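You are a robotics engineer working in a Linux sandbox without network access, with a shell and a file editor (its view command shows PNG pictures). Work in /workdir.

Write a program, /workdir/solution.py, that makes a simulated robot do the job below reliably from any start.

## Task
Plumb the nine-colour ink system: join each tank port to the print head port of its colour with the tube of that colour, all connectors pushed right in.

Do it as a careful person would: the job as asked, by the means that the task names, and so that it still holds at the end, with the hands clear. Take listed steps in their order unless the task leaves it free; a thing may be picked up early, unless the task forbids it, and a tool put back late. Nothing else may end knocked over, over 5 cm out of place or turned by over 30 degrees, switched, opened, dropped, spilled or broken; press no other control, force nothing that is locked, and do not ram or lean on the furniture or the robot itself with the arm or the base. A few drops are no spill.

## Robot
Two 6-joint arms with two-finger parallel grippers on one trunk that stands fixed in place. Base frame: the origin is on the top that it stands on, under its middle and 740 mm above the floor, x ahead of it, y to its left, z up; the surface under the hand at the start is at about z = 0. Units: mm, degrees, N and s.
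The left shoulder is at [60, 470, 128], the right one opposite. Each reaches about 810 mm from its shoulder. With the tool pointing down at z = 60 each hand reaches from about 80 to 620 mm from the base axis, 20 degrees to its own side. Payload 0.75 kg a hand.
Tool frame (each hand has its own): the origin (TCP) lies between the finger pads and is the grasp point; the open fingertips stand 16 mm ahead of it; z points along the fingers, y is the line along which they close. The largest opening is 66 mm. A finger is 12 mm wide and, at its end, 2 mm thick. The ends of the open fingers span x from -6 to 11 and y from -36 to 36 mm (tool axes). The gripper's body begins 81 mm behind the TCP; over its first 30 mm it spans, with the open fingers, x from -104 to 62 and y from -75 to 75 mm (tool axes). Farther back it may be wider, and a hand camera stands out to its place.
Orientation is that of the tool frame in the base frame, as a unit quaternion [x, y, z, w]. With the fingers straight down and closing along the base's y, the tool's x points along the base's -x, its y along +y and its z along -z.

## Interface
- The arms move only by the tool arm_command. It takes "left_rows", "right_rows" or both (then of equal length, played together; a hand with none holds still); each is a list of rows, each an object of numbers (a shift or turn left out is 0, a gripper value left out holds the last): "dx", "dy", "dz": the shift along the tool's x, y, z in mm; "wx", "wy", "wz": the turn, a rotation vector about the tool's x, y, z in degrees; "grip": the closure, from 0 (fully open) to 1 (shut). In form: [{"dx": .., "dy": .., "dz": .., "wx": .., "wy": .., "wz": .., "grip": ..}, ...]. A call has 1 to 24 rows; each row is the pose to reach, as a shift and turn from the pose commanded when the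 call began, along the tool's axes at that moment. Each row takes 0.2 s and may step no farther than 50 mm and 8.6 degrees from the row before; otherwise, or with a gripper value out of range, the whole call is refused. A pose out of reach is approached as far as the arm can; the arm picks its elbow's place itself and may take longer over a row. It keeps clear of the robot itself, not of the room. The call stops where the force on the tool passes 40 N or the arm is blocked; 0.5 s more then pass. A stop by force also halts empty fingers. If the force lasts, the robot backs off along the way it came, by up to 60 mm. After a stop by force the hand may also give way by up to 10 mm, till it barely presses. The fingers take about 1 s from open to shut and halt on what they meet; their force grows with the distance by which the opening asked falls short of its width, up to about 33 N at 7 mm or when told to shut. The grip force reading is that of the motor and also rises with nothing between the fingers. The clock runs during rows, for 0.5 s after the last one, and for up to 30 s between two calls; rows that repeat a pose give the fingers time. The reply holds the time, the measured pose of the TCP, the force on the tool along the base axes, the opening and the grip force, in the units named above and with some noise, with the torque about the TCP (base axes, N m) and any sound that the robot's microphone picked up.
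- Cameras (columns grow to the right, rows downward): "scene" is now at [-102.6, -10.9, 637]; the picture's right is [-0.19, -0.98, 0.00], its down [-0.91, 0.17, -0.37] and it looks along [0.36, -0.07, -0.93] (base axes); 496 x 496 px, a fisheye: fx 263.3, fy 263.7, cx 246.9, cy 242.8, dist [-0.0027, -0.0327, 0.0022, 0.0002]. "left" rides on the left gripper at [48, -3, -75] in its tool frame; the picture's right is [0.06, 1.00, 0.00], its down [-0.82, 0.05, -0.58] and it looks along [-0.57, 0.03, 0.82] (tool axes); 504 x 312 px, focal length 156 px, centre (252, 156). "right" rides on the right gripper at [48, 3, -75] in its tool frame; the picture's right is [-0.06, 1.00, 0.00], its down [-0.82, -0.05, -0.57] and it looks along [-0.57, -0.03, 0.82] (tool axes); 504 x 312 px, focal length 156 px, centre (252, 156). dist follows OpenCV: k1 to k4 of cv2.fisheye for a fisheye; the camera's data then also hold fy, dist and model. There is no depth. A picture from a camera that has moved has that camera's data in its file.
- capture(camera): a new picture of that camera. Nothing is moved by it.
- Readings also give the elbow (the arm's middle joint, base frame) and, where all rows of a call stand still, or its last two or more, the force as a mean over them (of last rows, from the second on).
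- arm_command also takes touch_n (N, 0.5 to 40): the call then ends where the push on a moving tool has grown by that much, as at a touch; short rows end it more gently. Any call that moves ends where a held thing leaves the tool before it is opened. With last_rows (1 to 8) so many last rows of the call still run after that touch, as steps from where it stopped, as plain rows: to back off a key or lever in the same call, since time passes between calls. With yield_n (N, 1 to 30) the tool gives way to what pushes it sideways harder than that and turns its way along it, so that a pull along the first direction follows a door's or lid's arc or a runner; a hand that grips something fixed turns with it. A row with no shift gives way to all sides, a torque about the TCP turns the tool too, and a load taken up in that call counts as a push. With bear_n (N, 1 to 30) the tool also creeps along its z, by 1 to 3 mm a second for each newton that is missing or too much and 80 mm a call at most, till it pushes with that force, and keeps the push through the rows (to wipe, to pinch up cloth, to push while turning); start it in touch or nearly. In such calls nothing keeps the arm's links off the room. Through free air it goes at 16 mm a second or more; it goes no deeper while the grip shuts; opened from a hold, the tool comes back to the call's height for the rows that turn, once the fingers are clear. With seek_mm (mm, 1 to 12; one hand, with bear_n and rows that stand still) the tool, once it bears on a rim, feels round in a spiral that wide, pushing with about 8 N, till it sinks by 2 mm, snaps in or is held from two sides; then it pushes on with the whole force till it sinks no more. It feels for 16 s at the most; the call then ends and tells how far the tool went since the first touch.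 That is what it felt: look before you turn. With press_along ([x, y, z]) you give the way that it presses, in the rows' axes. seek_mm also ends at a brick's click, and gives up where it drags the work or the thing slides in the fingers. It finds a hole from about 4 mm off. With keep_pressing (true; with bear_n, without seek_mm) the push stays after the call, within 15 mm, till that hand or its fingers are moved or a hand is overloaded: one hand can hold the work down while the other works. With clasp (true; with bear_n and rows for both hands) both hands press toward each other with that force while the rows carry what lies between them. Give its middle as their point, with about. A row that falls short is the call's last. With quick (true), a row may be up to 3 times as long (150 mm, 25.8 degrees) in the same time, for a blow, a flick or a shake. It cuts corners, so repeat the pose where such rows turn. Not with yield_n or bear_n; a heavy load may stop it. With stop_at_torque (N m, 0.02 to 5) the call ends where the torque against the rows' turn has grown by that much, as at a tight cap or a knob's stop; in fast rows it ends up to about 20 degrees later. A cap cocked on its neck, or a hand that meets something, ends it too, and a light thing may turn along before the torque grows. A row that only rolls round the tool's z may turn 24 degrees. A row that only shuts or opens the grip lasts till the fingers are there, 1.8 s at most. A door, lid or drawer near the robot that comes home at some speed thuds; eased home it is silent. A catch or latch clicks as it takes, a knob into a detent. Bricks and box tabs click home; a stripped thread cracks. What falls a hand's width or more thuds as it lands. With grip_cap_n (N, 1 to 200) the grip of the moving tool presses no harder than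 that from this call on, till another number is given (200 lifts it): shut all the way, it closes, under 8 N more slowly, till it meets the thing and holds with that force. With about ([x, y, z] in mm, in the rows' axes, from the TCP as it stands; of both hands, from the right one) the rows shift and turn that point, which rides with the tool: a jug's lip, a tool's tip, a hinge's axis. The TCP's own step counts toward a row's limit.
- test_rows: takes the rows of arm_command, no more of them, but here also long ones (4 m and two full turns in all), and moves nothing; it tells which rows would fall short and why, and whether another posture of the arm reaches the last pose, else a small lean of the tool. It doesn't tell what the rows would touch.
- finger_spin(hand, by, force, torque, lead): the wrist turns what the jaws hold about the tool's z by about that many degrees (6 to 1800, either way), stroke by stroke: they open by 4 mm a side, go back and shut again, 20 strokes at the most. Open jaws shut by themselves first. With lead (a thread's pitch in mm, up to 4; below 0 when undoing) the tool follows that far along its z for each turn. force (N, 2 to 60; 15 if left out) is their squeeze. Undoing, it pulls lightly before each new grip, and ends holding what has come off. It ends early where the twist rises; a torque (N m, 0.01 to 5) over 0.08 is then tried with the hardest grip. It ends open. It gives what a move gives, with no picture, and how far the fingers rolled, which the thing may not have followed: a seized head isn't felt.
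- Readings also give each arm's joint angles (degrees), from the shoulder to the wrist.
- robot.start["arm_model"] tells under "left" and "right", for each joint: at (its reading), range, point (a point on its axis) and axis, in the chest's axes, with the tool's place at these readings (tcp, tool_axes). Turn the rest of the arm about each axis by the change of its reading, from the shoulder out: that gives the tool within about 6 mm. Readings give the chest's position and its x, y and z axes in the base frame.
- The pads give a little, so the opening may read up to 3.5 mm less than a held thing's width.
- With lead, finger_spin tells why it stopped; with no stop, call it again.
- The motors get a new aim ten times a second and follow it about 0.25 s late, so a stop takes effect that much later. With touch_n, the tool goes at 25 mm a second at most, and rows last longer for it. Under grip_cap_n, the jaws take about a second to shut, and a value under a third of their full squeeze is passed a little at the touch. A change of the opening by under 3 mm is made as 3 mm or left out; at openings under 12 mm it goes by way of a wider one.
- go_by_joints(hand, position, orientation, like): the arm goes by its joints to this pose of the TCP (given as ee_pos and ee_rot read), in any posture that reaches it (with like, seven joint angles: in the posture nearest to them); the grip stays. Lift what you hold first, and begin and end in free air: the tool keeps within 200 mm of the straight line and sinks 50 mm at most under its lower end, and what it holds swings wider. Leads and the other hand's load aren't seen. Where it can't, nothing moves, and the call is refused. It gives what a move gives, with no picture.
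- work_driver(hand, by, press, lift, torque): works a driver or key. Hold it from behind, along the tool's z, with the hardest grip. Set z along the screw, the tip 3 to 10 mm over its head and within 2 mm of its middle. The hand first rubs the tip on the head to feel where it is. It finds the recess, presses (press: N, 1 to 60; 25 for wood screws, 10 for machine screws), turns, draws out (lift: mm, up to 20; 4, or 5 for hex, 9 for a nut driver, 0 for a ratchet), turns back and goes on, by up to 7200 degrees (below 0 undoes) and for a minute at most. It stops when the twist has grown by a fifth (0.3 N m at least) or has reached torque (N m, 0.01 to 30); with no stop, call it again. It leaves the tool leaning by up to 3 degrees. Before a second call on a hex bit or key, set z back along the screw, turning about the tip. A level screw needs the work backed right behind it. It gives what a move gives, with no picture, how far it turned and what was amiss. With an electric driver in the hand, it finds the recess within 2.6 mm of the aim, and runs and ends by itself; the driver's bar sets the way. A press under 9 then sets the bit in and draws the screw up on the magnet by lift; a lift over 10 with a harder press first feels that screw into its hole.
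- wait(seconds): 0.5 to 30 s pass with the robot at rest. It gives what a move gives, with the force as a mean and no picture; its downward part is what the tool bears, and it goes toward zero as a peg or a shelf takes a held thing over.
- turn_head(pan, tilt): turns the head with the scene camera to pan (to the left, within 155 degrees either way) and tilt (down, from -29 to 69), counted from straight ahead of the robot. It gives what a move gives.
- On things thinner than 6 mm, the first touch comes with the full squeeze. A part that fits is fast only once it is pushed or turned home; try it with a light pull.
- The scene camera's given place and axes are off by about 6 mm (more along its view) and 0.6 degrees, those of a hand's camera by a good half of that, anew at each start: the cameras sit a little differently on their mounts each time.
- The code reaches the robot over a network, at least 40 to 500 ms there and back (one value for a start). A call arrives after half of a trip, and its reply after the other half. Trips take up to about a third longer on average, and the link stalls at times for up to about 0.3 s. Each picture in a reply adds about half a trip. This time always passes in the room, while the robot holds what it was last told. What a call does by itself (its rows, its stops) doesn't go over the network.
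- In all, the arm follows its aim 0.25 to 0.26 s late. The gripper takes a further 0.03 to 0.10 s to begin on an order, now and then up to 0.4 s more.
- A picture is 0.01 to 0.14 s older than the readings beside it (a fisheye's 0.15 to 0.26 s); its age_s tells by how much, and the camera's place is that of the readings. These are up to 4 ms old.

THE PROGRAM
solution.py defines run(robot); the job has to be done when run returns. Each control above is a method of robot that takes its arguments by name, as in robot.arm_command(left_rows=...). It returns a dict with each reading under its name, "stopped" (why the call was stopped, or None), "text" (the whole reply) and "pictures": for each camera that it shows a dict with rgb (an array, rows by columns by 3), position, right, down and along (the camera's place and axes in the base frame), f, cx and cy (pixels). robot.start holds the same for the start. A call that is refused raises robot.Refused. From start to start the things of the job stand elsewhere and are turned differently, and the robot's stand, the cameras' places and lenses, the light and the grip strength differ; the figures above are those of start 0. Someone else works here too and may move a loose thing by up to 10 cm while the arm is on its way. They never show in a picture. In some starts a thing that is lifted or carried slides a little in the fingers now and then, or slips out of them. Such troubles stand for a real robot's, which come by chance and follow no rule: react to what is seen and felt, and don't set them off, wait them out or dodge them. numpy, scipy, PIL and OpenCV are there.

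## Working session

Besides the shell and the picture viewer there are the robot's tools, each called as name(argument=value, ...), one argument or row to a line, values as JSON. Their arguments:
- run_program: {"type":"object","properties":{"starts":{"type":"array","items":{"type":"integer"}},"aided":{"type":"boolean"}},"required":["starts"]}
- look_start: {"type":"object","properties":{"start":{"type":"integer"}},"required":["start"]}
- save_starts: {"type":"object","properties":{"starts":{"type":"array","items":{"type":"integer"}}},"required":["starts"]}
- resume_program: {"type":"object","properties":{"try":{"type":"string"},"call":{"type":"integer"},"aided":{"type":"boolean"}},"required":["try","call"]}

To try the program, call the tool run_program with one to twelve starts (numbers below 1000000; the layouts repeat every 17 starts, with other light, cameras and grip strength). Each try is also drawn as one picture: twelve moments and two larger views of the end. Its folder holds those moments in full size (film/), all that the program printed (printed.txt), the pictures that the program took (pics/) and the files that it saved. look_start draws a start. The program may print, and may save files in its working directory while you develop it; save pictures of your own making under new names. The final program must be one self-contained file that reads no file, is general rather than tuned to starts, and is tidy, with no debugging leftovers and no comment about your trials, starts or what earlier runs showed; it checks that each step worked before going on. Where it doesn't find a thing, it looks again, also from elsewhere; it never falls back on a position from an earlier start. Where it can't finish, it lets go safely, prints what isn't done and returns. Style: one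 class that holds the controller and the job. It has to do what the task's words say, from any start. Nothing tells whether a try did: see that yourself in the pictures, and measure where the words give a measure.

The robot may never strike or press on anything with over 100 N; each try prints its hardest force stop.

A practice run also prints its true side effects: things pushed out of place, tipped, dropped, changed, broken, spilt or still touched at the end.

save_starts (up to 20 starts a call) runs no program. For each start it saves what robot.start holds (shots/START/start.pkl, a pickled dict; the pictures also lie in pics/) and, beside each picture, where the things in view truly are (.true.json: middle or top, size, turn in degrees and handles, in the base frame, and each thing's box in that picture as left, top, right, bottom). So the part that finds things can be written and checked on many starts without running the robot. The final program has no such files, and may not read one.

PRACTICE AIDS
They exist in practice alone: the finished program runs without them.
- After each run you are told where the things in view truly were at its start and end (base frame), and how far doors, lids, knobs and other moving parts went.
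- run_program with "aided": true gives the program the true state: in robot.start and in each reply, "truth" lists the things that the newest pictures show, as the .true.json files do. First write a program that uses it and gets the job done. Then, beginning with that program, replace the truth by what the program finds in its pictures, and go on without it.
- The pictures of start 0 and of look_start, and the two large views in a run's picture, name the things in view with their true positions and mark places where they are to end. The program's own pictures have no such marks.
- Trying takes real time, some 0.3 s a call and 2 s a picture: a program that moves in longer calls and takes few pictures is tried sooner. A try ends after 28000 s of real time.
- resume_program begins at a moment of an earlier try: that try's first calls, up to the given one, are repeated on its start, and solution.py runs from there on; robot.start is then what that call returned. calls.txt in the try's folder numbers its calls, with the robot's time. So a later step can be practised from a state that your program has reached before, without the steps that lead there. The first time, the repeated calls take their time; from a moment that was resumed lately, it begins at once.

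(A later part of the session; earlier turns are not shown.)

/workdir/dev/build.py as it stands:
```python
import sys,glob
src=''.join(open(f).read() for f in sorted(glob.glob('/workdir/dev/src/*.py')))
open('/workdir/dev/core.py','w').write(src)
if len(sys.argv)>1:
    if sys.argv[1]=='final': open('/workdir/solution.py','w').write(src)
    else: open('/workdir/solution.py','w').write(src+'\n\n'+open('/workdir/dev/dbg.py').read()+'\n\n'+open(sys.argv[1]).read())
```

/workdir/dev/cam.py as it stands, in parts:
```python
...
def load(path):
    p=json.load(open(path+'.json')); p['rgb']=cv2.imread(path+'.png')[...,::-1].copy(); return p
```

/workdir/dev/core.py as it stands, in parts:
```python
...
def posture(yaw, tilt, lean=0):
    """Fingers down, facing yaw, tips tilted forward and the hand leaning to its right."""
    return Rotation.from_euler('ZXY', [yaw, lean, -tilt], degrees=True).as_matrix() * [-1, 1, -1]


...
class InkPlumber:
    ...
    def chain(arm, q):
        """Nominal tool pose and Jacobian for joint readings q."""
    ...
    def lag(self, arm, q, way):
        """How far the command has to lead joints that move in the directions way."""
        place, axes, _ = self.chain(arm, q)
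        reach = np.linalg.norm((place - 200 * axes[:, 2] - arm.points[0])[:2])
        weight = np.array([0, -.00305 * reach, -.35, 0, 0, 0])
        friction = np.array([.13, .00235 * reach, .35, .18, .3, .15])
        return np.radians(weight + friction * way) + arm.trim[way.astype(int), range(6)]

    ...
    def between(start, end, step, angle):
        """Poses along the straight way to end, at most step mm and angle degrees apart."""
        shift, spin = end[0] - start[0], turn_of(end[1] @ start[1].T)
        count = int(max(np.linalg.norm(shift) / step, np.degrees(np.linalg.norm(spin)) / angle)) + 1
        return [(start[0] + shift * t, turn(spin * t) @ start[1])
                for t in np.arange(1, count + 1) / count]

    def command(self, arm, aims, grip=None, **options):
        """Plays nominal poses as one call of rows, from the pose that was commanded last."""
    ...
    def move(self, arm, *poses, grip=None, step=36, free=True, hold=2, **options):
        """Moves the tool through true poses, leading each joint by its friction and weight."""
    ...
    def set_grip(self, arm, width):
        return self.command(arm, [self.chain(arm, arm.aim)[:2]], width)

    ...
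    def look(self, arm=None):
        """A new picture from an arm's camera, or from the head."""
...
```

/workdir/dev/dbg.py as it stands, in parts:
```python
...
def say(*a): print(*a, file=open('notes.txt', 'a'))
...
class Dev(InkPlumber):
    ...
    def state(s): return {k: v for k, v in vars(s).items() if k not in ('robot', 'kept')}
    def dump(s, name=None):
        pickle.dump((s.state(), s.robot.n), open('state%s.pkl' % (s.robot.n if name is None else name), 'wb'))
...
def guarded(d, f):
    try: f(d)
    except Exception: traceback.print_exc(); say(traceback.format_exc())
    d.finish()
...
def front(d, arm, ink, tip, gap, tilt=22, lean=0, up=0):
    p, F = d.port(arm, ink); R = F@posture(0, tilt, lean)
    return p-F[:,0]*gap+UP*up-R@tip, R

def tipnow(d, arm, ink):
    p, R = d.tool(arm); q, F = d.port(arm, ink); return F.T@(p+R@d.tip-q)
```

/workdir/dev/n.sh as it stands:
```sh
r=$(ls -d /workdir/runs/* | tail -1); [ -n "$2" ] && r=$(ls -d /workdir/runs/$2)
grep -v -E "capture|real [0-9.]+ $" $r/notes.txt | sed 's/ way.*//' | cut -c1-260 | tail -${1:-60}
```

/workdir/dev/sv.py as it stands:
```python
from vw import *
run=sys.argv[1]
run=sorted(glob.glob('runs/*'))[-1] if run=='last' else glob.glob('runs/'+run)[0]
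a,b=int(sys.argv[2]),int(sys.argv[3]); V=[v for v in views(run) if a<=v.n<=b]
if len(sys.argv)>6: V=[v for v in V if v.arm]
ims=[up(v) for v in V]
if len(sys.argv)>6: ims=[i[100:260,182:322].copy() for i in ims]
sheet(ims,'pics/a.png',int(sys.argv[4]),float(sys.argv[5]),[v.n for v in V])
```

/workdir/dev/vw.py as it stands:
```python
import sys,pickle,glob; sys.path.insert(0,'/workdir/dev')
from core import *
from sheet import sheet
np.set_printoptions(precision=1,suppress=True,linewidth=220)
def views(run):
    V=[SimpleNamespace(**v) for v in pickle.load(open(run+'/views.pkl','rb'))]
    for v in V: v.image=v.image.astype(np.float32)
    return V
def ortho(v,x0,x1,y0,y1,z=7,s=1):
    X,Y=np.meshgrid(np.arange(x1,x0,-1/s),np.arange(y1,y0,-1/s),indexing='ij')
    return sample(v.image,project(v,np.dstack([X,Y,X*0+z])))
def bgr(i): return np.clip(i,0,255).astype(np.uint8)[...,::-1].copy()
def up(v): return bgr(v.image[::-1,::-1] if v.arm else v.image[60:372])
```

View /workdir/pics/a.png

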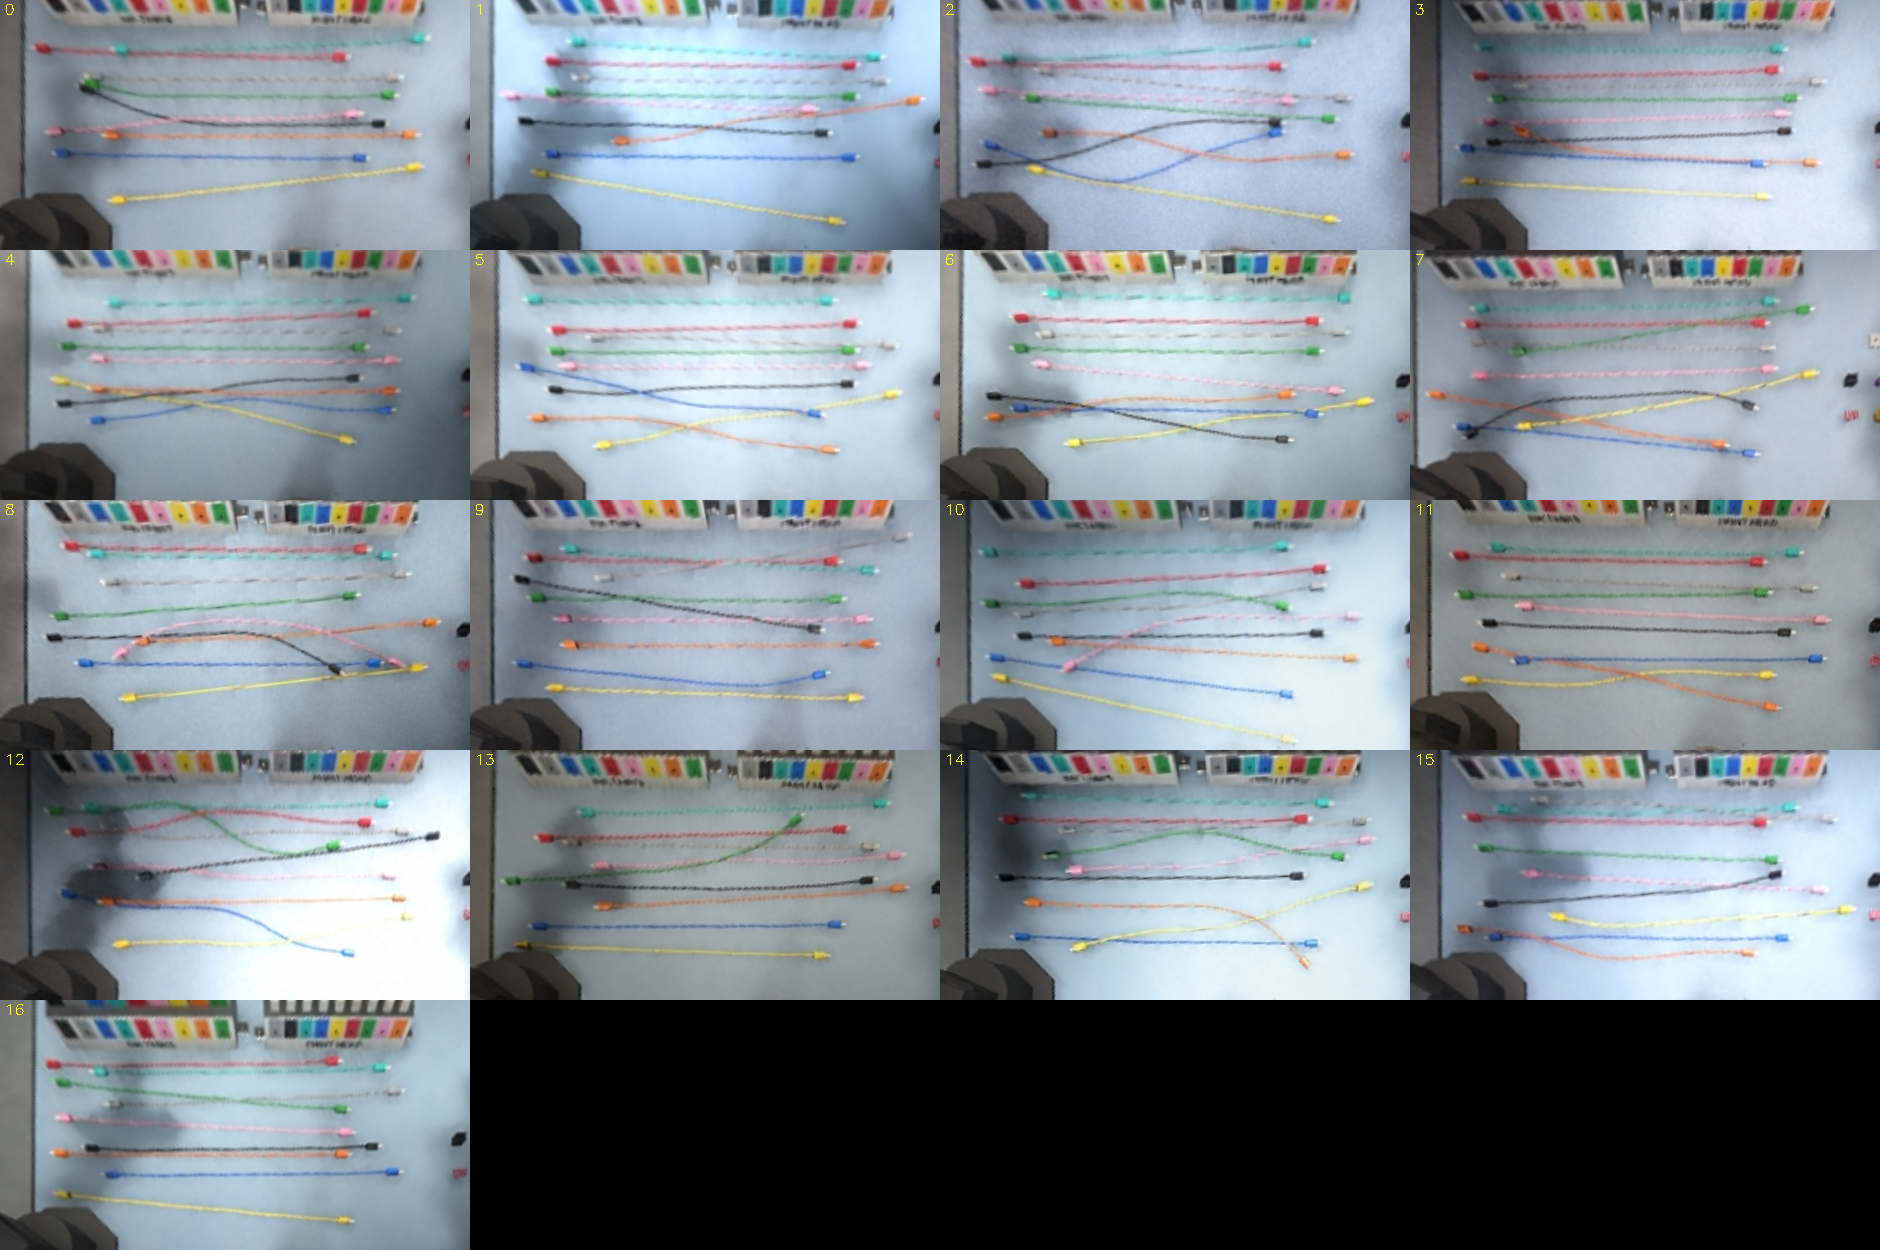

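```bash
cd /workdir; cat > dev/e6.py <<'E'
def job(d):
    arm = d.right; ink = 8; rec = []
    base = arm.q+d.lag(arm, arm.q, np.zeros(6))
    def go(aim):
        P = d.chain(arm, aim)[:2]; a0 = d.chain(arm, arm.aim)[:2]
        r = d.command(arm, d.between(a0, P, 5, 1)+[P]*3); arm.aim = aim
        W = np.r_[r['right_wrist_force'], np.array(r['right_torque'])*1000]; tau = d.chain(arm, arm.q)[2].T@W/1000
        rec.append((aim-arm.q, tau)); say(np.round(100*np.degrees(aim-arm.q)).astype(int), np.round(tau*100).astype(int), arm.force, tipnow(d, arm, ink), r['stopped'])
    go(base)
    for j, a in enumerate((.6, 1.5, 1., 1.5, 1.2, 3)):
        for s in (1, -1): go(base+np.radians(a*s)*np.eye(6)[j])
    go(base); d.look(arm)
    pickle.dump(rec, open('rec.pkl', 'wb'))
    for g in (2, 6, 10):
        d.move(arm, front(d, arm, ink, d.tip, -12+g, up=1), free=False); say(tipnow(d, arm, ink))
    d.move(arm, front(d, arm, ink, d.tip, -12, up=1), free=False); d.set_grip(arm, 22); d.look(arm)
    d.move(arm, front(d, arm, ink, d.tip, 5, up=30)); d.look(arm)
    d.move(arm, front(d, arm, ink, d.tip, 70, up=70), grip=66); d.look(arm)
    d.robot.turn_head(pan=15, tilt=50); d.move(arm, (np.array([260, -400, 200.]), posture(0, 0))); d.look()
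def run(robot): guarded(Dev(robot,'013_start0/state.pkl'), job)
E
python3 dev/build.py dev/e6.py; tail -2 runs/013_start0/calls.txt
```

```text
62 96.1 s arm_command
63 96.5 s capture
```

resume_program(
  try="013_start0",
  call=63,
)

```text
start 0: the program ran to its end; ended at 146 s after 28 calls; force stops 0; side effects: none; picture: runs/015_start0/film.png
truly, at the start (base frame, mm): yellow ink tube middle [183.0, 65.0, 3.0]; yellow tube connector middle [150.0, 356.0, 6.0], turned 6.0 degrees; yellow tube connector middle [215.0, -226.0, 6.0], turned 6.0 degrees; blue ink tube middle [237.0, 171.0, 3.0]; blue tube connector middle [241.0, 464.0, 6.0], turned -1.0 degrees; blue tube connector middle [233.0, -122.0, 6.0], turned -1.0 degrees; orange ink tube middle [278.0, 75.0, 3.0]; orange tube connector middle [276.0, 368.0, 6.0], turned 0.0 degrees; orange tube connector middle [279.0, -218.0, 6.0], turned 0.0 degrees; black ink tube middle [310.0, 134.0, 3.0]; black tube connector middle [366.0, 418.0, 6.0], turned -22.0 degrees; black tube connector middle [300.0, -158.0, 6.0], turned 0.0 degrees; pink ink tube middle [306.0, 186.0, 3.0]; pink tube connector middle [283.0, 478.0, 6.0], turned 5.0 degrees; pink tube connector middle [318.0, -107.0, 6.0], turned 2.0 degrees; green ink tube middle [357.0, 117.0, 3.0]
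truly, at the end (base frame, mm): yellow ink tube middle [183.0, 65.0, 3.0]; yellow tube connector middle [150.0, 356.0, 6.0], turned 6.0 degrees; yellow tube connector middle [215.0, -226.0, 6.0], turned 6.0 degrees; blue ink tube middle [237.0, 171.0, 3.0]; blue tube connector middle [241.0, 464.0, 6.0], turned -1.0 degrees; blue tube connector middle [233.0, -122.0, 6.0], turned -1.0 degrees; orange ink tube middle [278.0, 75.0, 3.0]; orange tube connector middle [276.0, 368.0, 6.0], turned 0.0 degrees; orange tube connector middle [279.0, -218.0, 6.0], turned 0.0 degrees; black ink tube middle [310.0, 134.0, 3.0]; black tube connector middle [366.0, 418.0, 6.0], turned -22.0 degrees; black tube connector middle [300.0, -158.0, 6.0], turned 0.0 degrees; pink ink tube middle [306.0, 186.0, 3.0]; pink tube connector middle [283.0, 478.0, 6.0], turned 5.0 degrees; pink tube connector middle [318.0, -107.0, 6.0], turned 2.0 degrees; green ink tube middle [369.0, 82.0, 8.0]
```

```bash
cd /workdir; sh dev/n.sh | cut -c1-200; python3 - <<'E'
import pickle,glob,numpy as np
r=np.array(pickle.load(open(sorted(glob.glob('/workdir/runs/*/rec.pkl'))[-1],'rb')))
for j in range(6):
    p=np.polyfit(r[:,0,j],r[:,1,j],1); print(j,p,np.std(np.polyval(p,r[:,0,j])-r[:,1,j]))
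E
python3 dev/sv.py last 46 125 3 1.2
```

```text
[   3 -152  -35    4    4    8] [ -20  -11 -109  -23  -62   -1] [ 3.6  2.4 -0.1] [12.1 -0.1  0.4] None
[  60 -147  -44   18   12  -14] [-93  50 -45 -28 -33   5] [ 3.6  0.8 -1.1] [12.1 -0.3  0.6] None
[ -54 -155  -25   -7  -11    9] [ 64 233 200  40  44  -6] [-2.7 -0.8 -4.3] [12.1 -0.3  0.4] None
[ -2   0 -38  21   6 -40] [  22 -333 -110  -13   48    3] [-3.2 -1.8  6.9] [12.1 -0.3  0.5] None
[   4 -300  -37    5    2   -2] [  24  429   19   20 -147   -5] [ 7.4  6.1 -9.4] [12.1 -0.4  0.5] None
[  -4 -129   18   41   48   -2] [  27 -313 -519  -60 -260   -4] [9.9 8.2 4.1] [11.8 -0.4  0.7] None
[   3 -133 -153   -2    9  -12] [-104  608  643   56  244   -1] [ -7.1  -8.  -10. ] [11.6 -0.5  1.1] None
[  36 -129  -46   38   17   16] [ -86  -88 -106  -49  -32   -1] [2.8 0.2 1.5] [11.5 -0.5  0.9] None
[ -16 -133  -61  -88    5    7] [ 47 245 149  45  12  -2] [-0.5  0.6 -4.6] [11.5 -0.4  1.3] None
[ -15 -136  -49   52  108   -6] [  51  287   -2    7 -131  -17] [ 4.9  4.4 -6.8] [11.4 -0.5  1.4] None
[   7 -133  -48  -21 -114  -10] [ -20 -136   82   -4  130    6] [-4.8 -3.8  3.9] [11.5 -0.3  1.2] None
[  -1 -133  -50  -11   13   21] [-68 186  93  -5 -11  -8] [ 1.5 -0.8 -3.9] [11.4 -0.7  1.3] None
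[   4 -137  -42    1  -15  -63] [  37 -184 -197   -4  -63    9] [2.2 2.9 3.3] [11.5 -0.1  1.1] None
[   2 -131  -52   -2    6  -13] [-39 168  66  -3  -7  -5] [ 1.8  0.4 -3.2] [11.5 -0.4  1.3] None
    right at [ 488.2 -142.    51.3] err [ 1.4 -0.5  0.2] [-0.1 -0.1  0.2] F [ 8.6  8.1 -0.5] w 11.9
[11.4 -0.4  1.2]
    right at [ 487.4 -142.4   51.5] err [ 4.6 -0.8  0.3] [-0.1 -0.4  0.5] F [15.9 10.9 -2.9] w 11.9
[10.7 -0.6  1.5]
    right at [ 482.  -142.    51.6] err [ 3.2 -0.5  0.4] [ 0.  -0.3  0.4] F [ 9.2  7.  -1.2] w 11.9
[ 5.3 -0.3  1.6]
    right at [ 483.4 -141.7   51.8] err [-5.3 -0.2  0.7] [ 0.2  0.5 -0.4] F [-15.3 -11.    4.3] w 11.9
    right at [ 471.4 -141.7   78.5] err [-0.4 -0.1 -1.6] [-0.1  0.3 -0.1] F [ 7.4  6.9 -1.3] w 21.9
    right at [ 407.  -141.2  120. ] err [ 0.2  0.4 -0.1] [0.1 0.1 0.2] F [ 5.4  6.8 -0.3] w 65.9
    right at [ 260.  -399.8  200. ] err [ 0.   0.2 -0. ] [-0.  -0.3  0.1] F [4.9 2.4 1.9] w 65.9
0 [-9.48083962e+01 -8.11986033e-02] 0.38885506972806894
1 [-144.32645506   -2.69081793] 2.2366002318845037
2 [-356.83805477   -2.82293767] 1.1754184001539894
3 [-3.43127364e+01  7.66271210e-03] 0.2593073931710037
4 [-79.67902768  -0.10191896] 0.9959051379053505
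5 [-9.75171944 -0.03005653] 0.05134428507139972
```

View /workdir/pics/a.png

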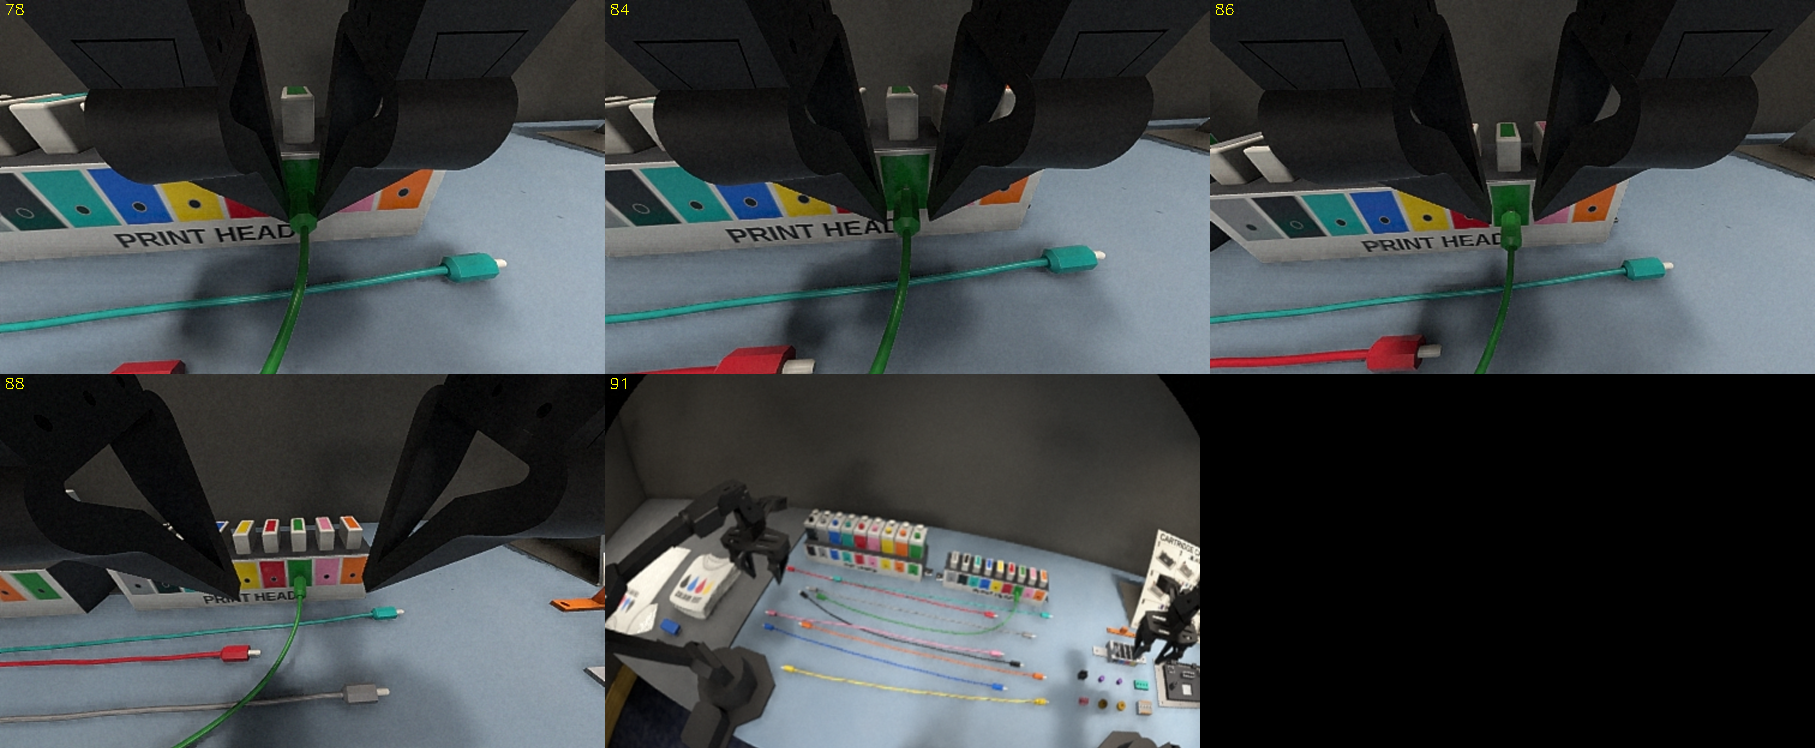

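```bash
cd /workdir; ls; ls dev dev/src; wc -l dev/src/*; cat dev/src/00_head.py dev/src/10_kin.py
```

```text
dev
pics
runs
shots
solution.py
start0
dev:
base.py
build.py
cal0.py
cal1.pkl
cal1.py
cam.py
core.py
dbg.py
e1.py
e2.py
e3.py
e4.py
e5.py
e6.py
fit1.pkl
fit1.py
fit2.py
jid.py
kin.py
lib.py
n.sh
sheet.py
src
sv.py
t1.py
t2.py
t3.py
t4.py
t5.py
t6.py
t7.py
vw.py

dev/src:
00_head.py
10_kin.py
20_move.py
30_panel.py
40_find.py
   87 dev/src/00_head.py
   77 dev/src/10_kin.py
   80 dev/src/20_move.py
  208 dev/src/30_panel.py
   47 dev/src/40_find.py
  499 total
"""Plumbs a nine-colour ink system: every tube joins the tank and print head ports of its colour.

Lengths are in mm and forces in N. Poses are (position, rotation matrix) in the base frame.
"""
from types import SimpleNamespace

import cv2
import numpy as np
from scipy.optimize import least_squares, linear_sum_assignment
from scipy.spatial.transform import Rotation

# Colours as they look once the light blue table has been balanced to TABLE.
INKS = dict(black=(.16, .16, .18), grey=(.62, .62, .64), blue=(.14, .35, .85),
            teal=(.15, .72, .68), red=(.85, .15, .22), pink=(1, .6, .78),
            yellow=(1, .88, .15), orange=(1, .5, .15), green=(.2, .65, .22))
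NAMES = list(INKS)
RGB = np.array(list(INKS.values()))
TABLE = np.array([.84, 1, 1.14])

PORT_HEIGHT = 38
UP = np.array([0, 0, 1.])

# Outline of an open fingertip in the tool's x and y, 16 mm ahead of the TCP.
FINGERTIP = np.array([[-11.5, 39.1], [-0.8, 33.3], [9.2, 33.4], [5.9, 44]])

# Spread of an arm's unknowns: six joint offsets and four sags (degrees), camera turn (degrees),
# tool shift, shoulder height, and the shift and turn of the panel that the arm serves.
ARM_SPREAD = np.array([.7, 1, 1, 2, 2, 4, .5, .5, .5, .5, .4, .4, .4, 2, 2, 2, 3, 15, 15, 2])


def turn(vector):
    """Rotation matrix of a rotation vector in radians."""
    return cv2.Rodrigues(np.asarray(vector, float))[0]


def turn_of(matrix):
    """Rotation vector of a rotation matrix, in radians."""
    skew = (matrix - matrix.T)[[2, 0, 1], [1, 2, 0]] / 2
    sine = np.linalg.norm(skew)
    return skew * (np.arctan2(sine, (np.trace(matrix) - 1) / 2) / sine if sine > 1e-12 else 1)


def yawed(degrees):
    return turn(UP * np.radians(degrees))


def posture(yaw, tilt, lean=0):
    """Fingers down, facing yaw, tips tilted forward and the hand leaning to its right."""
    return Rotation.from_euler('ZXY', [yaw, lean, -tilt], degrees=True).as_matrix() * [-1, 1, -1]


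def chroma(colour):
    return colour / (colour.sum(-1, keepdims=True) + 1e-6)


def sample(image, pixels):
    """Values of an image at an array of (column, row) pairs, with a last axis of channels."""
    grid = pixels.reshape(-1, pixels.shape[-2], 2).astype(np.float32)
    values = cv2.remap(image, grid, None, cv2.INTER_LINEAR, borderMode=cv2.BORDER_REPLICATE)
    return values.reshape(*pixels.shape[:-1], -1)


def project(view, points, pose=None):
    """Pixels at which a view shows points; pose replaces the view's own camera pose."""
    place, axes = pose or view.pose
    rays = (points - place) @ axes
    if view.fisheye is None:
        return rays[..., :2] / np.maximum(rays[..., 2:], 1e-3) * view.focus + view.centre
    radius = np.linalg.norm(rays[..., :2], axis=-1, keepdims=True) + 1e-9
    angle = np.arctan2(radius, rays[..., 2:])
    angle = angle * np.polyval([*view.fisheye[::-1], 1], angle ** 2)
    return rays[..., :2] * angle / radius * view.focus + view.centre


class Setback(Exception):
    """A step did not work out and has to be tried afresh."""


class InkPlumber:
    """Controls both arms and their cameras, and does the job with them."""

    def __init__(self, robot):
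        self.robot = robot
        self.random = np.random.default_rng(0)
        self.arms = [self.describe_arm('left', 1), self.describe_arm('right', -1)]
        self.left, self.right = self.arms

    # ---------------------------------------------------------------- kinematics

    def describe_arm(self, name, side):
        start = self.robot.start
        model, picture = start['arm_model'][name], start['pictures'][name]
        chest = np.array(start['chest position'])
        joints = [i for i, (low, high) in enumerate(model['range']) if high > low]
        axes = np.array(model['axis'])[joints]
        arm = SimpleNamespace(
            name=name, side=side, joints=joints, zero=np.radians(model['at'])[joints],
            limits=np.radians(model['range'])[joints].T,
            points=np.array(model['point'])[joints] + chest,
            axes=axes / np.linalg.norm(axes, axis=1, keepdims=True),
            home=(model['tcp'] + chest, Rotation.from_matrix(model['tool_axes']).as_matrix().T),
            errors=np.zeros(len(ARM_SPREAD)), sightings=[], panel=None, fingers=None,
            way=np.zeros(6), trim=np.zeros((3, 6)), aim_known=True)
        self.take_readings(arm, start)
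        arm.aim = arm.q
        place, axes = self.chain(arm, arm.q)[:2]
        camera = np.array([picture['right'], picture['down'], picture['along']]).T
        arm.mount = arm.given_mount = (axes.T @ (picture['position'] - place),
                                       Rotation.from_matrix(axes.T @ camera).as_matrix())
        return arm

    def take_readings(self, arm, reply):
        read = lambda key: np.array(reply[f'{arm.name}_{key}'])
        pose = read('ee_pos'), Rotation.from_quat(read('ee_rot')).as_matrix()
        rough = np.radians(read('joint angles'))[arm.joints]
        arm.q = self.solve(arm, pose, rough, self.chain)[0]
        arm.force, arm.width = read('wrist_force'), float(read('grip_width'))

    @staticmethod
    def chain(arm, q):
        """Nominal tool pose and Jacobian for joint readings q."""
        axes, shift = np.eye(3), np.zeros(3)
        lines, points = np.empty((2, 6, 3))
        for i, (axis, point, angle) in enumerate(zip(arm.axes, arm.points, q - arm.zero)):
            lines[i], points[i] = axes @ axis, axes @ point + shift
            axes = axes @ turn(axis * angle)
            shift = points[i] - axes @ point
        place = axes @ arm.home[0] + shift
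        levers = place - points
        moments = lines[:, [1, 2, 0]] * levers[:, [2, 0, 1]] - lines[:, [2, 0, 1]] * levers[:, [1, 2, 0]]
        return place, axes @ arm.home[1], np.vstack([moments.T, lines.T])

    def true_chain(self, arm, q, errors=None):
        """Tool pose and Jacobian with the arm's joint offsets and sag allowed for."""
        errors = arm.errors if errors is None else errors
        lever = self.chain(arm, q)[2][2]
        load = np.array([(lever[1] - lever[4]) / 400, (lever[2] - lever[4]) / 300,
                         lever[3] / 200, lever[4] / 200])
        offsets = errors[:6].copy()
        offsets[1:5] += load * errors[6:10]
        place, axes, jacobian = self.chain(arm, q + np.radians(offsets))
        return place + axes @ errors[13:16] + UP * errors[16], axes, jacobian

    def solve(self, arm, pose, q, chain=None):
        """Joint readings near q that give a tool pose, and by how far they miss it."""
        weights = np.array([1, 1, 1, 200, 200, 200])
        for _ in range(40):
            place, axes, jacobian = (chain or self.true_chain)(arm, q)
            miss = np.r_[pose[0] - place, turn_of(pose[1] @ axes.T)] * weights
            if np.linalg.norm(miss) < .01:
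                break
            jacobian = jacobian * weights[:, None]
            step = np.linalg.solve(jacobian.T @ jacobian + 4 * np.eye(6), jacobian.T @ miss)
            q = np.clip(q + step * min(1, .3 / np.abs(step).max()), *arm.limits)
        return q, np.linalg.norm(miss)

    def tool(self, arm):
        return self.true_chain(arm, arm.q)[:2]

    def camera(self, arm, q, errors=None):
        errors = arm.errors if errors is None else errors
        place, axes, _ = self.true_chain(arm, q, errors)
        return place + axes @ arm.mount[0], axes @ turn(np.radians(errors[10:13])) @ arm.mount[1]
```

```bash
cd /workdir; cat dev/src/20_move.py dev/src/30_panel.py
```

```text
    # ---------------------------------------------------------------- motion

    def lag(self, arm, q, way):
        """How far the command has to lead joints that move in the directions way."""
        place, axes, _ = self.chain(arm, q)
        reach = np.linalg.norm((place - 200 * axes[:, 2] - arm.points[0])[:2])
        weight = np.array([0, -.00305 * reach, -.35, 0, 0, 0])
        friction = np.array([.13, .00235 * reach, .35, .18, .3, .15])
        return np.radians(weight + friction * way) + arm.trim[way.astype(int), range(6)]

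    @staticmethod
    def between(start, end, step, angle):
        """Poses along the straight way to end, at most step mm and angle degrees apart."""
        shift, spin = end[0] - start[0], turn_of(end[1] @ start[1].T)
        count = int(max(np.linalg.norm(shift) / step, np.degrees(np.linalg.norm(spin)) / angle)) + 1
        return [(start[0] + shift * t, turn(spin * t) @ start[1])
                for t in np.arange(1, count + 1) / count]

    def command(self, arm, aims, grip=None, **options):
        """Plays nominal poses as one call of rows, from the pose that was commanded last."""
        place, axes = self.chain(arm, arm.aim)[:2]
        rows = []
        for aim in aims:
            values = np.r_[axes.T @ (aim[0] - place), np.degrees(turn_of(axes.T @ aim[1]))]
            rows.append(dict(zip(('dx', 'dy', 'dz', 'wx', 'wy', 'wz'), values.tolist())))
            if grip is not None:
                rows[-1]['grip'] = float(np.clip(1 - grip / 65.5, 0, 1))
        reply = self.robot.arm_command(**{arm.name + '_rows': rows}, **options)
        self.take_readings(arm, reply)
        return reply

    def move(self, arm, *poses, grip=None, step=36, free=True, hold=2, **options):
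        """Moves the tool through true poses, leading each joint by its friction and weight."""
        q, way, pose = arm.q, arm.way, self.tool(arm)
        aims = [(self.chain(arm, arm.aim)[:2], arm.aim, way)]
        for goal in poses:
            for pose in self.between(pose, goal, step, 7):
                target, miss = self.solve(arm, pose, q)
                if miss > 3:
                    raise Setback('a pose is out of reach')
                way = np.where(np.abs(target - q) > np.radians(.03), np.sign(target - q), way)
                q, aim = target, target + self.lag(arm, target, way)
                aims += [(row, aim, way)
                         for row in self.between(aims[-1][0], self.chain(arm, aim)[:2], 49, 8.4)]
        aims += aims[-1:] * hold
        for first in range(1, len(aims), 24):
            batch = aims[first:first + 24]
            reply = self.command(arm, [row[0] for row in batch], grip, **options)
            arm.aim = self.solve(arm, batch[-1][0], batch[-1][1], self.chain)[0]
            arm.way = batch[-1][2]
            if reply['stopped']:
                self.lose_aim(arm)
                return reply
        if free:
            self.learn_lag(arm)
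        return reply

    def lose_aim(self, arm):
        """After a stop or a push the commanded pose can only be estimated."""
        arm.aim, arm.aim_known = arm.q + self.lag(arm, arm.q, arm.way), False

    def learn_lag(self, arm):
        surprise = arm.aim - arm.q - self.lag(arm, arm.q, arm.way)
        if arm.aim_known and np.abs(surprise).max() < np.radians(1):
            arm.trim[arm.way.astype(int), range(6)] += surprise
        else:
            arm.aim, arm.aim_known = arm.aim - surprise, True

    def settle(self, arm, pose, tolerance, tries=4, **options):
        """Brings the tool to a pose with repeated corrections, and tells what remains."""
        for _ in range(tries):
            miss = np.linalg.norm(self.tool(arm)[0] - pose[0])
            if miss < tolerance:
                break
            self.move(arm, pose, **options)
        return np.linalg.norm(self.tool(arm)[0] - pose[0])

    def set_grip(self, arm, width):
        return self.command(arm, [self.chain(arm, arm.aim)[:2]], width)

    # ---------------------------------------------------------------- panels and calibration

    def look(self, arm=None):
        """A new picture from an arm's camera, or from the head."""
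        name = arm.name if arm else 'scene'
        picture = self.robot.capture(camera=name)['pictures'][name]
        given = (np.array(picture['position']),
                 np.array([picture['right'], picture['down'], picture['along']]).T)
        if arm:
            axes = given[1] @ arm.given_mount[1].T
            arm.q = self.solve(arm, (given[0] - axes @ arm.given_mount[0], axes), arm.q, self.chain)[0]
        return SimpleNamespace(
            image=picture['rgb'].astype(np.float32), arm=arm, q=arm and arm.q,
            pose=self.camera(arm, arm.q) if arm else given, fisheye=picture.get('dist'),
            focus=np.array([picture['f'], picture.get('fy', picture['f'])], np.float32),
            centre=np.array([picture['cx'], picture['cy']], np.float32))

    def find_panels(self, view):
        """Finds both rows of coloured ports in an overview, and the order of their colours."""
        xs, ys = np.arange(150, 750, 2.), np.arange(-550, 700, 2.)
        x, y = np.meshgrid(xs, ys, indexing='ij')
        level = lambda z: sample(view.image, project(view, np.dstack([x, y, 0 * x + z])))
        balance = TABLE / np.median(level(0)[:150, 175:500].reshape(-1, 3), 0)
        like = lambda image, colour, spread: np.exp(
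            -((chroma(image) - chroma(np.array(colour))) ** 2).sum(-1) / spread ** 2)
        floor, foot, ports, roof = (level(z) * balance for z in (0, 19, 43, 66))
        floor, roof = np.roll(floor, 4, 0), np.roll(roof, -5, 0)
        shade = np.clip(1.5 * (1 - roof.mean(-1) / (foot.mean(-1) + .05)), 0, 1)
        frame = like(foot, (1, 1, 1), .05) + like(floor, TABLE, .03) + shade * like(roof, (1, 1, 1), .08)
        pale = np.log(cv2.blur(ports, (1, 9)).min(-1) + .05)
        ports = cv2.blur(ports, (7, 9))
        tone = ports.mean(-1) / (cv2.blur(foot, (5, 3)).mean(-1) + .02)
        inks = np.dstack([like(ports, RGB[0], .1) * np.exp(-((tone - .25) / .25) ** 2),
                          like(ports, RGB[1], .035) * np.exp(-((tone - .8) / .3) ** 2),
                          *(like(ports, colour, .15) for colour in RGB[2:])]).astype(np.float32)
        unclaimed, panels = np.ones(x.shape), []
        inner = lambda image, by: image[40 + by[0]:by[0] - 40, 90 + by[1]:by[1] - 90]
        for name, pitch in (('tank', 38), ('print head', 30)):
            found = []
            for yaw in range(-24, 25, 2):
                steps = np.outer(4.5 - np.arange(19) / 2, yawed(yaw)[:2, 1]) * pitch / 2
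                steps = np.rint(steps).astype(int)
                score = np.max([inner(inks, step) for step in steps[1::2]], 0).sum(-1)
                for before, step, after in zip(steps[::2], steps[1::2], steps[2::2]):
                    gaps = np.minimum(inner(pale, before), inner(pale, after)) - inner(pale, step)
                    score = score + inner(frame, step) / 2 + 2 * np.clip(gaps, -.3, .3)
                score *= inner(unclaimed, (0, 0))
                i, j = np.unravel_index(score.argmax(), score.shape)
                found.append((score[i, j], xs[i + 40], ys[j + 90], yaw))
            score, *place, yaw = max(found)
            unclaimed[np.hypot(x - place[0], y - place[1]) < 250] = 0
            spots = np.array([[[0, (4 - i) * pitch + u, 43 + v] for u in (-5, 0, 5) for v in (-6, 0, 6)]
                              for i in range(9)]) @ yawed(yaw).T + [*place, 0]
            seen = sample(view.image, project(view, spots)).mean(1) * balance
            tones = np.log(seen.mean(1) / seen.mean())[:, None] - np.log(RGB.mean(1) / RGB.mean())
            cost = ((chroma(seen)[:, None] - chroma(RGB)) ** 2).sum(-1) + .01 * tones ** 2
            panels.append(SimpleNamespace(name=name, pitch=pitch, guess=np.array([*place, yaw]),
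                                          score=score, order=linear_sum_assignment(cost)[1].tolist()))
        return panels

    @staticmethod
    def panel_pose(arm, errors=None):
        """Middle of the foot of the arm's panel; its x points into the ports."""
        x, y, yaw = arm.panel.guess + (arm.errors if errors is None else errors)[17:20]
        return np.array([x, y, 0]), yawed(yaw)

    def port(self, arm, ink):
        place, axes = self.panel_pose(arm)
        across = (4 - arm.panel.order.index(ink)) * arm.panel.pitch
        return place + axes @ [0, across, PORT_HEIGHT], axes

    def camera_at_panel(self, arm, q, errors=None):
        (place, axes), (origin, frame) = self.camera(arm, q, errors), self.panel_pose(arm, errors)
        return frame.T @ (place - origin), frame.T @ axes

    @staticmethod
    def patch_edges(panel):
        """Points on the edges of the colour patches, their normals and the contrast there."""
        edges = []
        for i, ink in enumerate(panel.order):
            y, contrast = (4 - i) * panel.pitch, np.log(1.05 / (RGB[ink] + .05))
            for side in (-1, 1):
                edges += [((0, y + 13 * side, z), (0, side, 0), contrast) for z in np.linspace(28, 59, 6)]
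                edges += [((0, y + u, 43.6 + 18.6 * side), (0, 0, side), contrast)
                          for u in np.linspace(-9.5, 9.5, 4)]
        return np.array(edges, np.float32).transpose(1, 0, 2)

    def fit_panel(self, view, spread):
        """Camera pose in the panel's frame from the patch edges, searched within spread."""
        place, axes = start = self.camera_at_panel(view.arm, view.q)
        pivot = place + 100 * axes[:, 2]
        points, normals, contrast = self.patch_edges(view.arm.panel)
        size = np.array(view.image.shape[1::-1])
        inside = lambda pixels, margin: (np.abs(pixels - size / 2) < size / 2 + margin).all(-1)
        keep = (inside(project(view, points, start), 40) & ((points - place) @ axes[:, 2] > 30)
                & (np.linalg.norm(points - place, axis=1) < 330))
        points, normals, contrast = points[keep], normals[keep], contrast[keep]
        if len(points) < 20:
            return None

        def shifted(change):
            spin = Rotation.from_rotvec(np.radians(change[..., 3:])).as_matrix()
            return spin @ (place - pivot) + pivot + change[..., :3], spin @ axes

        def mismatch(outer, inner):
            return 4 * ((outer - inner - contrast) ** 2).sum(-1) / (contrast ** 2).sum(-1)

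        logs = np.log(cv2.GaussianBlur(view.image, (0, 0), .7) + 6)
        change, scatter = np.zeros(6), np.diag(spread ** 2)
        for depth in (5, 5, 4, 4, 3, 3, 2.5, 2, 2, 1.5, 1.5):
            trials = self.random.multivariate_normal(change, scatter, 600)
            places, frames = shifted(trials)
            poses = places[:, None].astype(np.float32), frames.astype(np.float32)
            outer, inner = (sample(logs, project(view, points + offset * normals, poses))
                            for offset in (min(depth, 2), -depth))
            score = np.exp(-mismatch(outer, inner)).sum(1) - ((trials / spread) ** 2).sum(1) / 2
            best = trials[np.argsort(-score)[:30]]
            change, scatter = best.mean(0), np.cov(best.T) * 1.4 + .03 * np.eye(6)
        across = np.linspace(-2, 2, 17)[:, None]
        for _ in range(4):
            pose = shifted(change)
            cuts = sample(view.image, project(view, points[:, None] + across * normals[:, None], pose))
            inner, outer = cuts[:, :3].mean(1), cuts[:, -3:].mean(1)
            rise = (outer - inner) / (((outer - inner) ** 2).sum(-1, keepdims=True) + 1e-6)
            offset = 2.125 - ((cuts - inner[:, None]) * rise[:, None]).sum((1, 2)) / 4
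            pixels = project(view, points, pose)
            good = ((mismatch(np.log(outer + 6), np.log(inner + 6)) < 1.3) & (np.abs(offset) < 1.3)
                    & inside(pixels, -4))
            if good.sum() < 12:
                return None
            seen = project(view, points + offset[:, None] * normals, pose)[good]
            along = (project(view, points + np.cross(normals, [1, 0, 0]), pose) - pixels)[good]
            normal = along[:, ::-1] * [1, -1] / np.linalg.norm(along, axis=1, keepdims=True)
            gaps = lambda trial: ((project(view, points[good], shifted(trial)) - seen) * normal).sum(1)
            gap = gaps(change)
            slopes = np.array([gaps(change + nudge) - gap for nudge in .01 * np.eye(6)]) / .01
            weighted = slopes / (1 + (gap / .5) ** 2) / .4 ** 2
            information = weighted @ slopes.T
            change = change - np.linalg.solve(information + np.diag(spread ** -2),
                                              weighted @ gap + change / spread ** 2)
        doubt = np.linalg.inv(information + 1e-4 * np.eye(6)) + np.diag([.3] * 3 + [.1] * 3) ** 2
        return SimpleNamespace(q=view.q, pose=shifted(change), pivot=pivot + change[:3], change=change,
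                               weight=np.linalg.cholesky(np.linalg.inv(doubt)).T, support=good.sum())

    def sight_panel(self, view, spread, tries=1):
        """Adds a view of the panel to the arm's calibration, and tells whether it was seen."""
        arm = view.arm
        fits = [self.fit_panel(view, np.repeat(spread, 3).astype(float)) for _ in range(tries)]
        fit = max(filter(None, fits), key=lambda fit: fit.support, default=None)
        if fit is None or fit.support < 25:
            return False
        arm.sightings.append(fit)

        def misfit(errors):
            terms = [errors / ARM_SPREAD]
            for seen in arm.sightings:
                place, axes = self.camera_at_panel(arm, seen.q, errors)
                spin = axes @ seen.pose[1].T
                shift = place + spin @ (seen.pivot - seen.pose[0]) - seen.pivot
                term = seen.weight @ np.r_[shift, np.degrees(turn_of(spin))]
                terms.append(term / (1 + term @ term / 100) ** .25)
            return np.concatenate(terms)

        arm.errors = least_squares(misfit, arm.errors, x_scale=ARM_SPREAD, method='lm', max_nfev=90).x
        view.pose = self.camera(arm, view.q)
        return True

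    def fit_fingertips(self, arm, views):
        """Corrects the camera's place on the hand by the outline of the open fingertips."""
        bright = np.sort([view.image.mean(-1) for view in views], 0)[-2]
        bright = np.log(cv2.GaussianBlur(bright, (0, 0), .8) + 10)
        points, normals = [], []
        for start, end in zip(FINGERTIP, FINGERTIP[1:]):
            normal = (end - start)[::-1] * [1, -1] / np.linalg.norm(end - start)
            for side in (-1, 1):
                points += [[*((start + (end - start) * t) * [1, side]), 16] for t in np.linspace(.1, .9, 8)]
                normals += [[*(normal * [1, side]), 0]] * 8
        place, axes = arm.mount
        for span in (9, 4, 1.5, .6):
            steps = np.linspace(-span, span, 15)
            places = place + np.stack(np.meshgrid(steps, steps, steps), -1).reshape(-1, 1, 3)
            depth = max(.7, span / 4) * np.array(normals)
            outer, inner = (sample(bright, project(views[0], points + side * depth, (places, axes)))
                            for side in (1, -1))
            place = places[(outer - inner).sum((1, 2)).argmax(), 0]
        arm.mount = place, axes

    def calibrate(self, arm):
        """Learns the arm's errors from views of its panel in different postures."""
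        side, views = arm.side, []
        pose = self.tool(arm)[0], posture(0, 0)
        reply = self.robot.go_by_joints(hand=arm.name, position=pose[0].tolist(),
                                        orientation=Rotation.from_matrix(pose[1]).as_quat().tolist())
        self.take_readings(arm, reply)
        arm.aim = self.solve(arm, pose, arm.q, self.chain)[0]
        for back, across, height, yaw, tilt, lean in (
                (170, -40, 130, 0, 22, 0), (110, -70, 90, 0, 20, 0), (90, 0, 80, 0, 20, 20),
                (100, -20, 80, -35, 20, 10), (90, -30, 80, 40, 20, 0), (110, -50, 75, 80, 20, 10),
                (130, 40, 110, 0, 5, 10)):
            origin, frame = self.panel_pose(arm)
            self.move(arm, (origin + frame @ [-back, -side * across, height],
                            frame @ posture(side * yaw, tilt, -side * lean)), grip=66)
            views.append(self.look(arm))
            self.sight_panel(views[-1], *(((3, 1.5), 1) if arm.sightings else ((10, 3.5), 4)))
        self.fit_fingertips(arm, views)
        arm.sightings = arm.sightings[:-1]
        self.sight_panel(views[-1], (3, 1.5))
```

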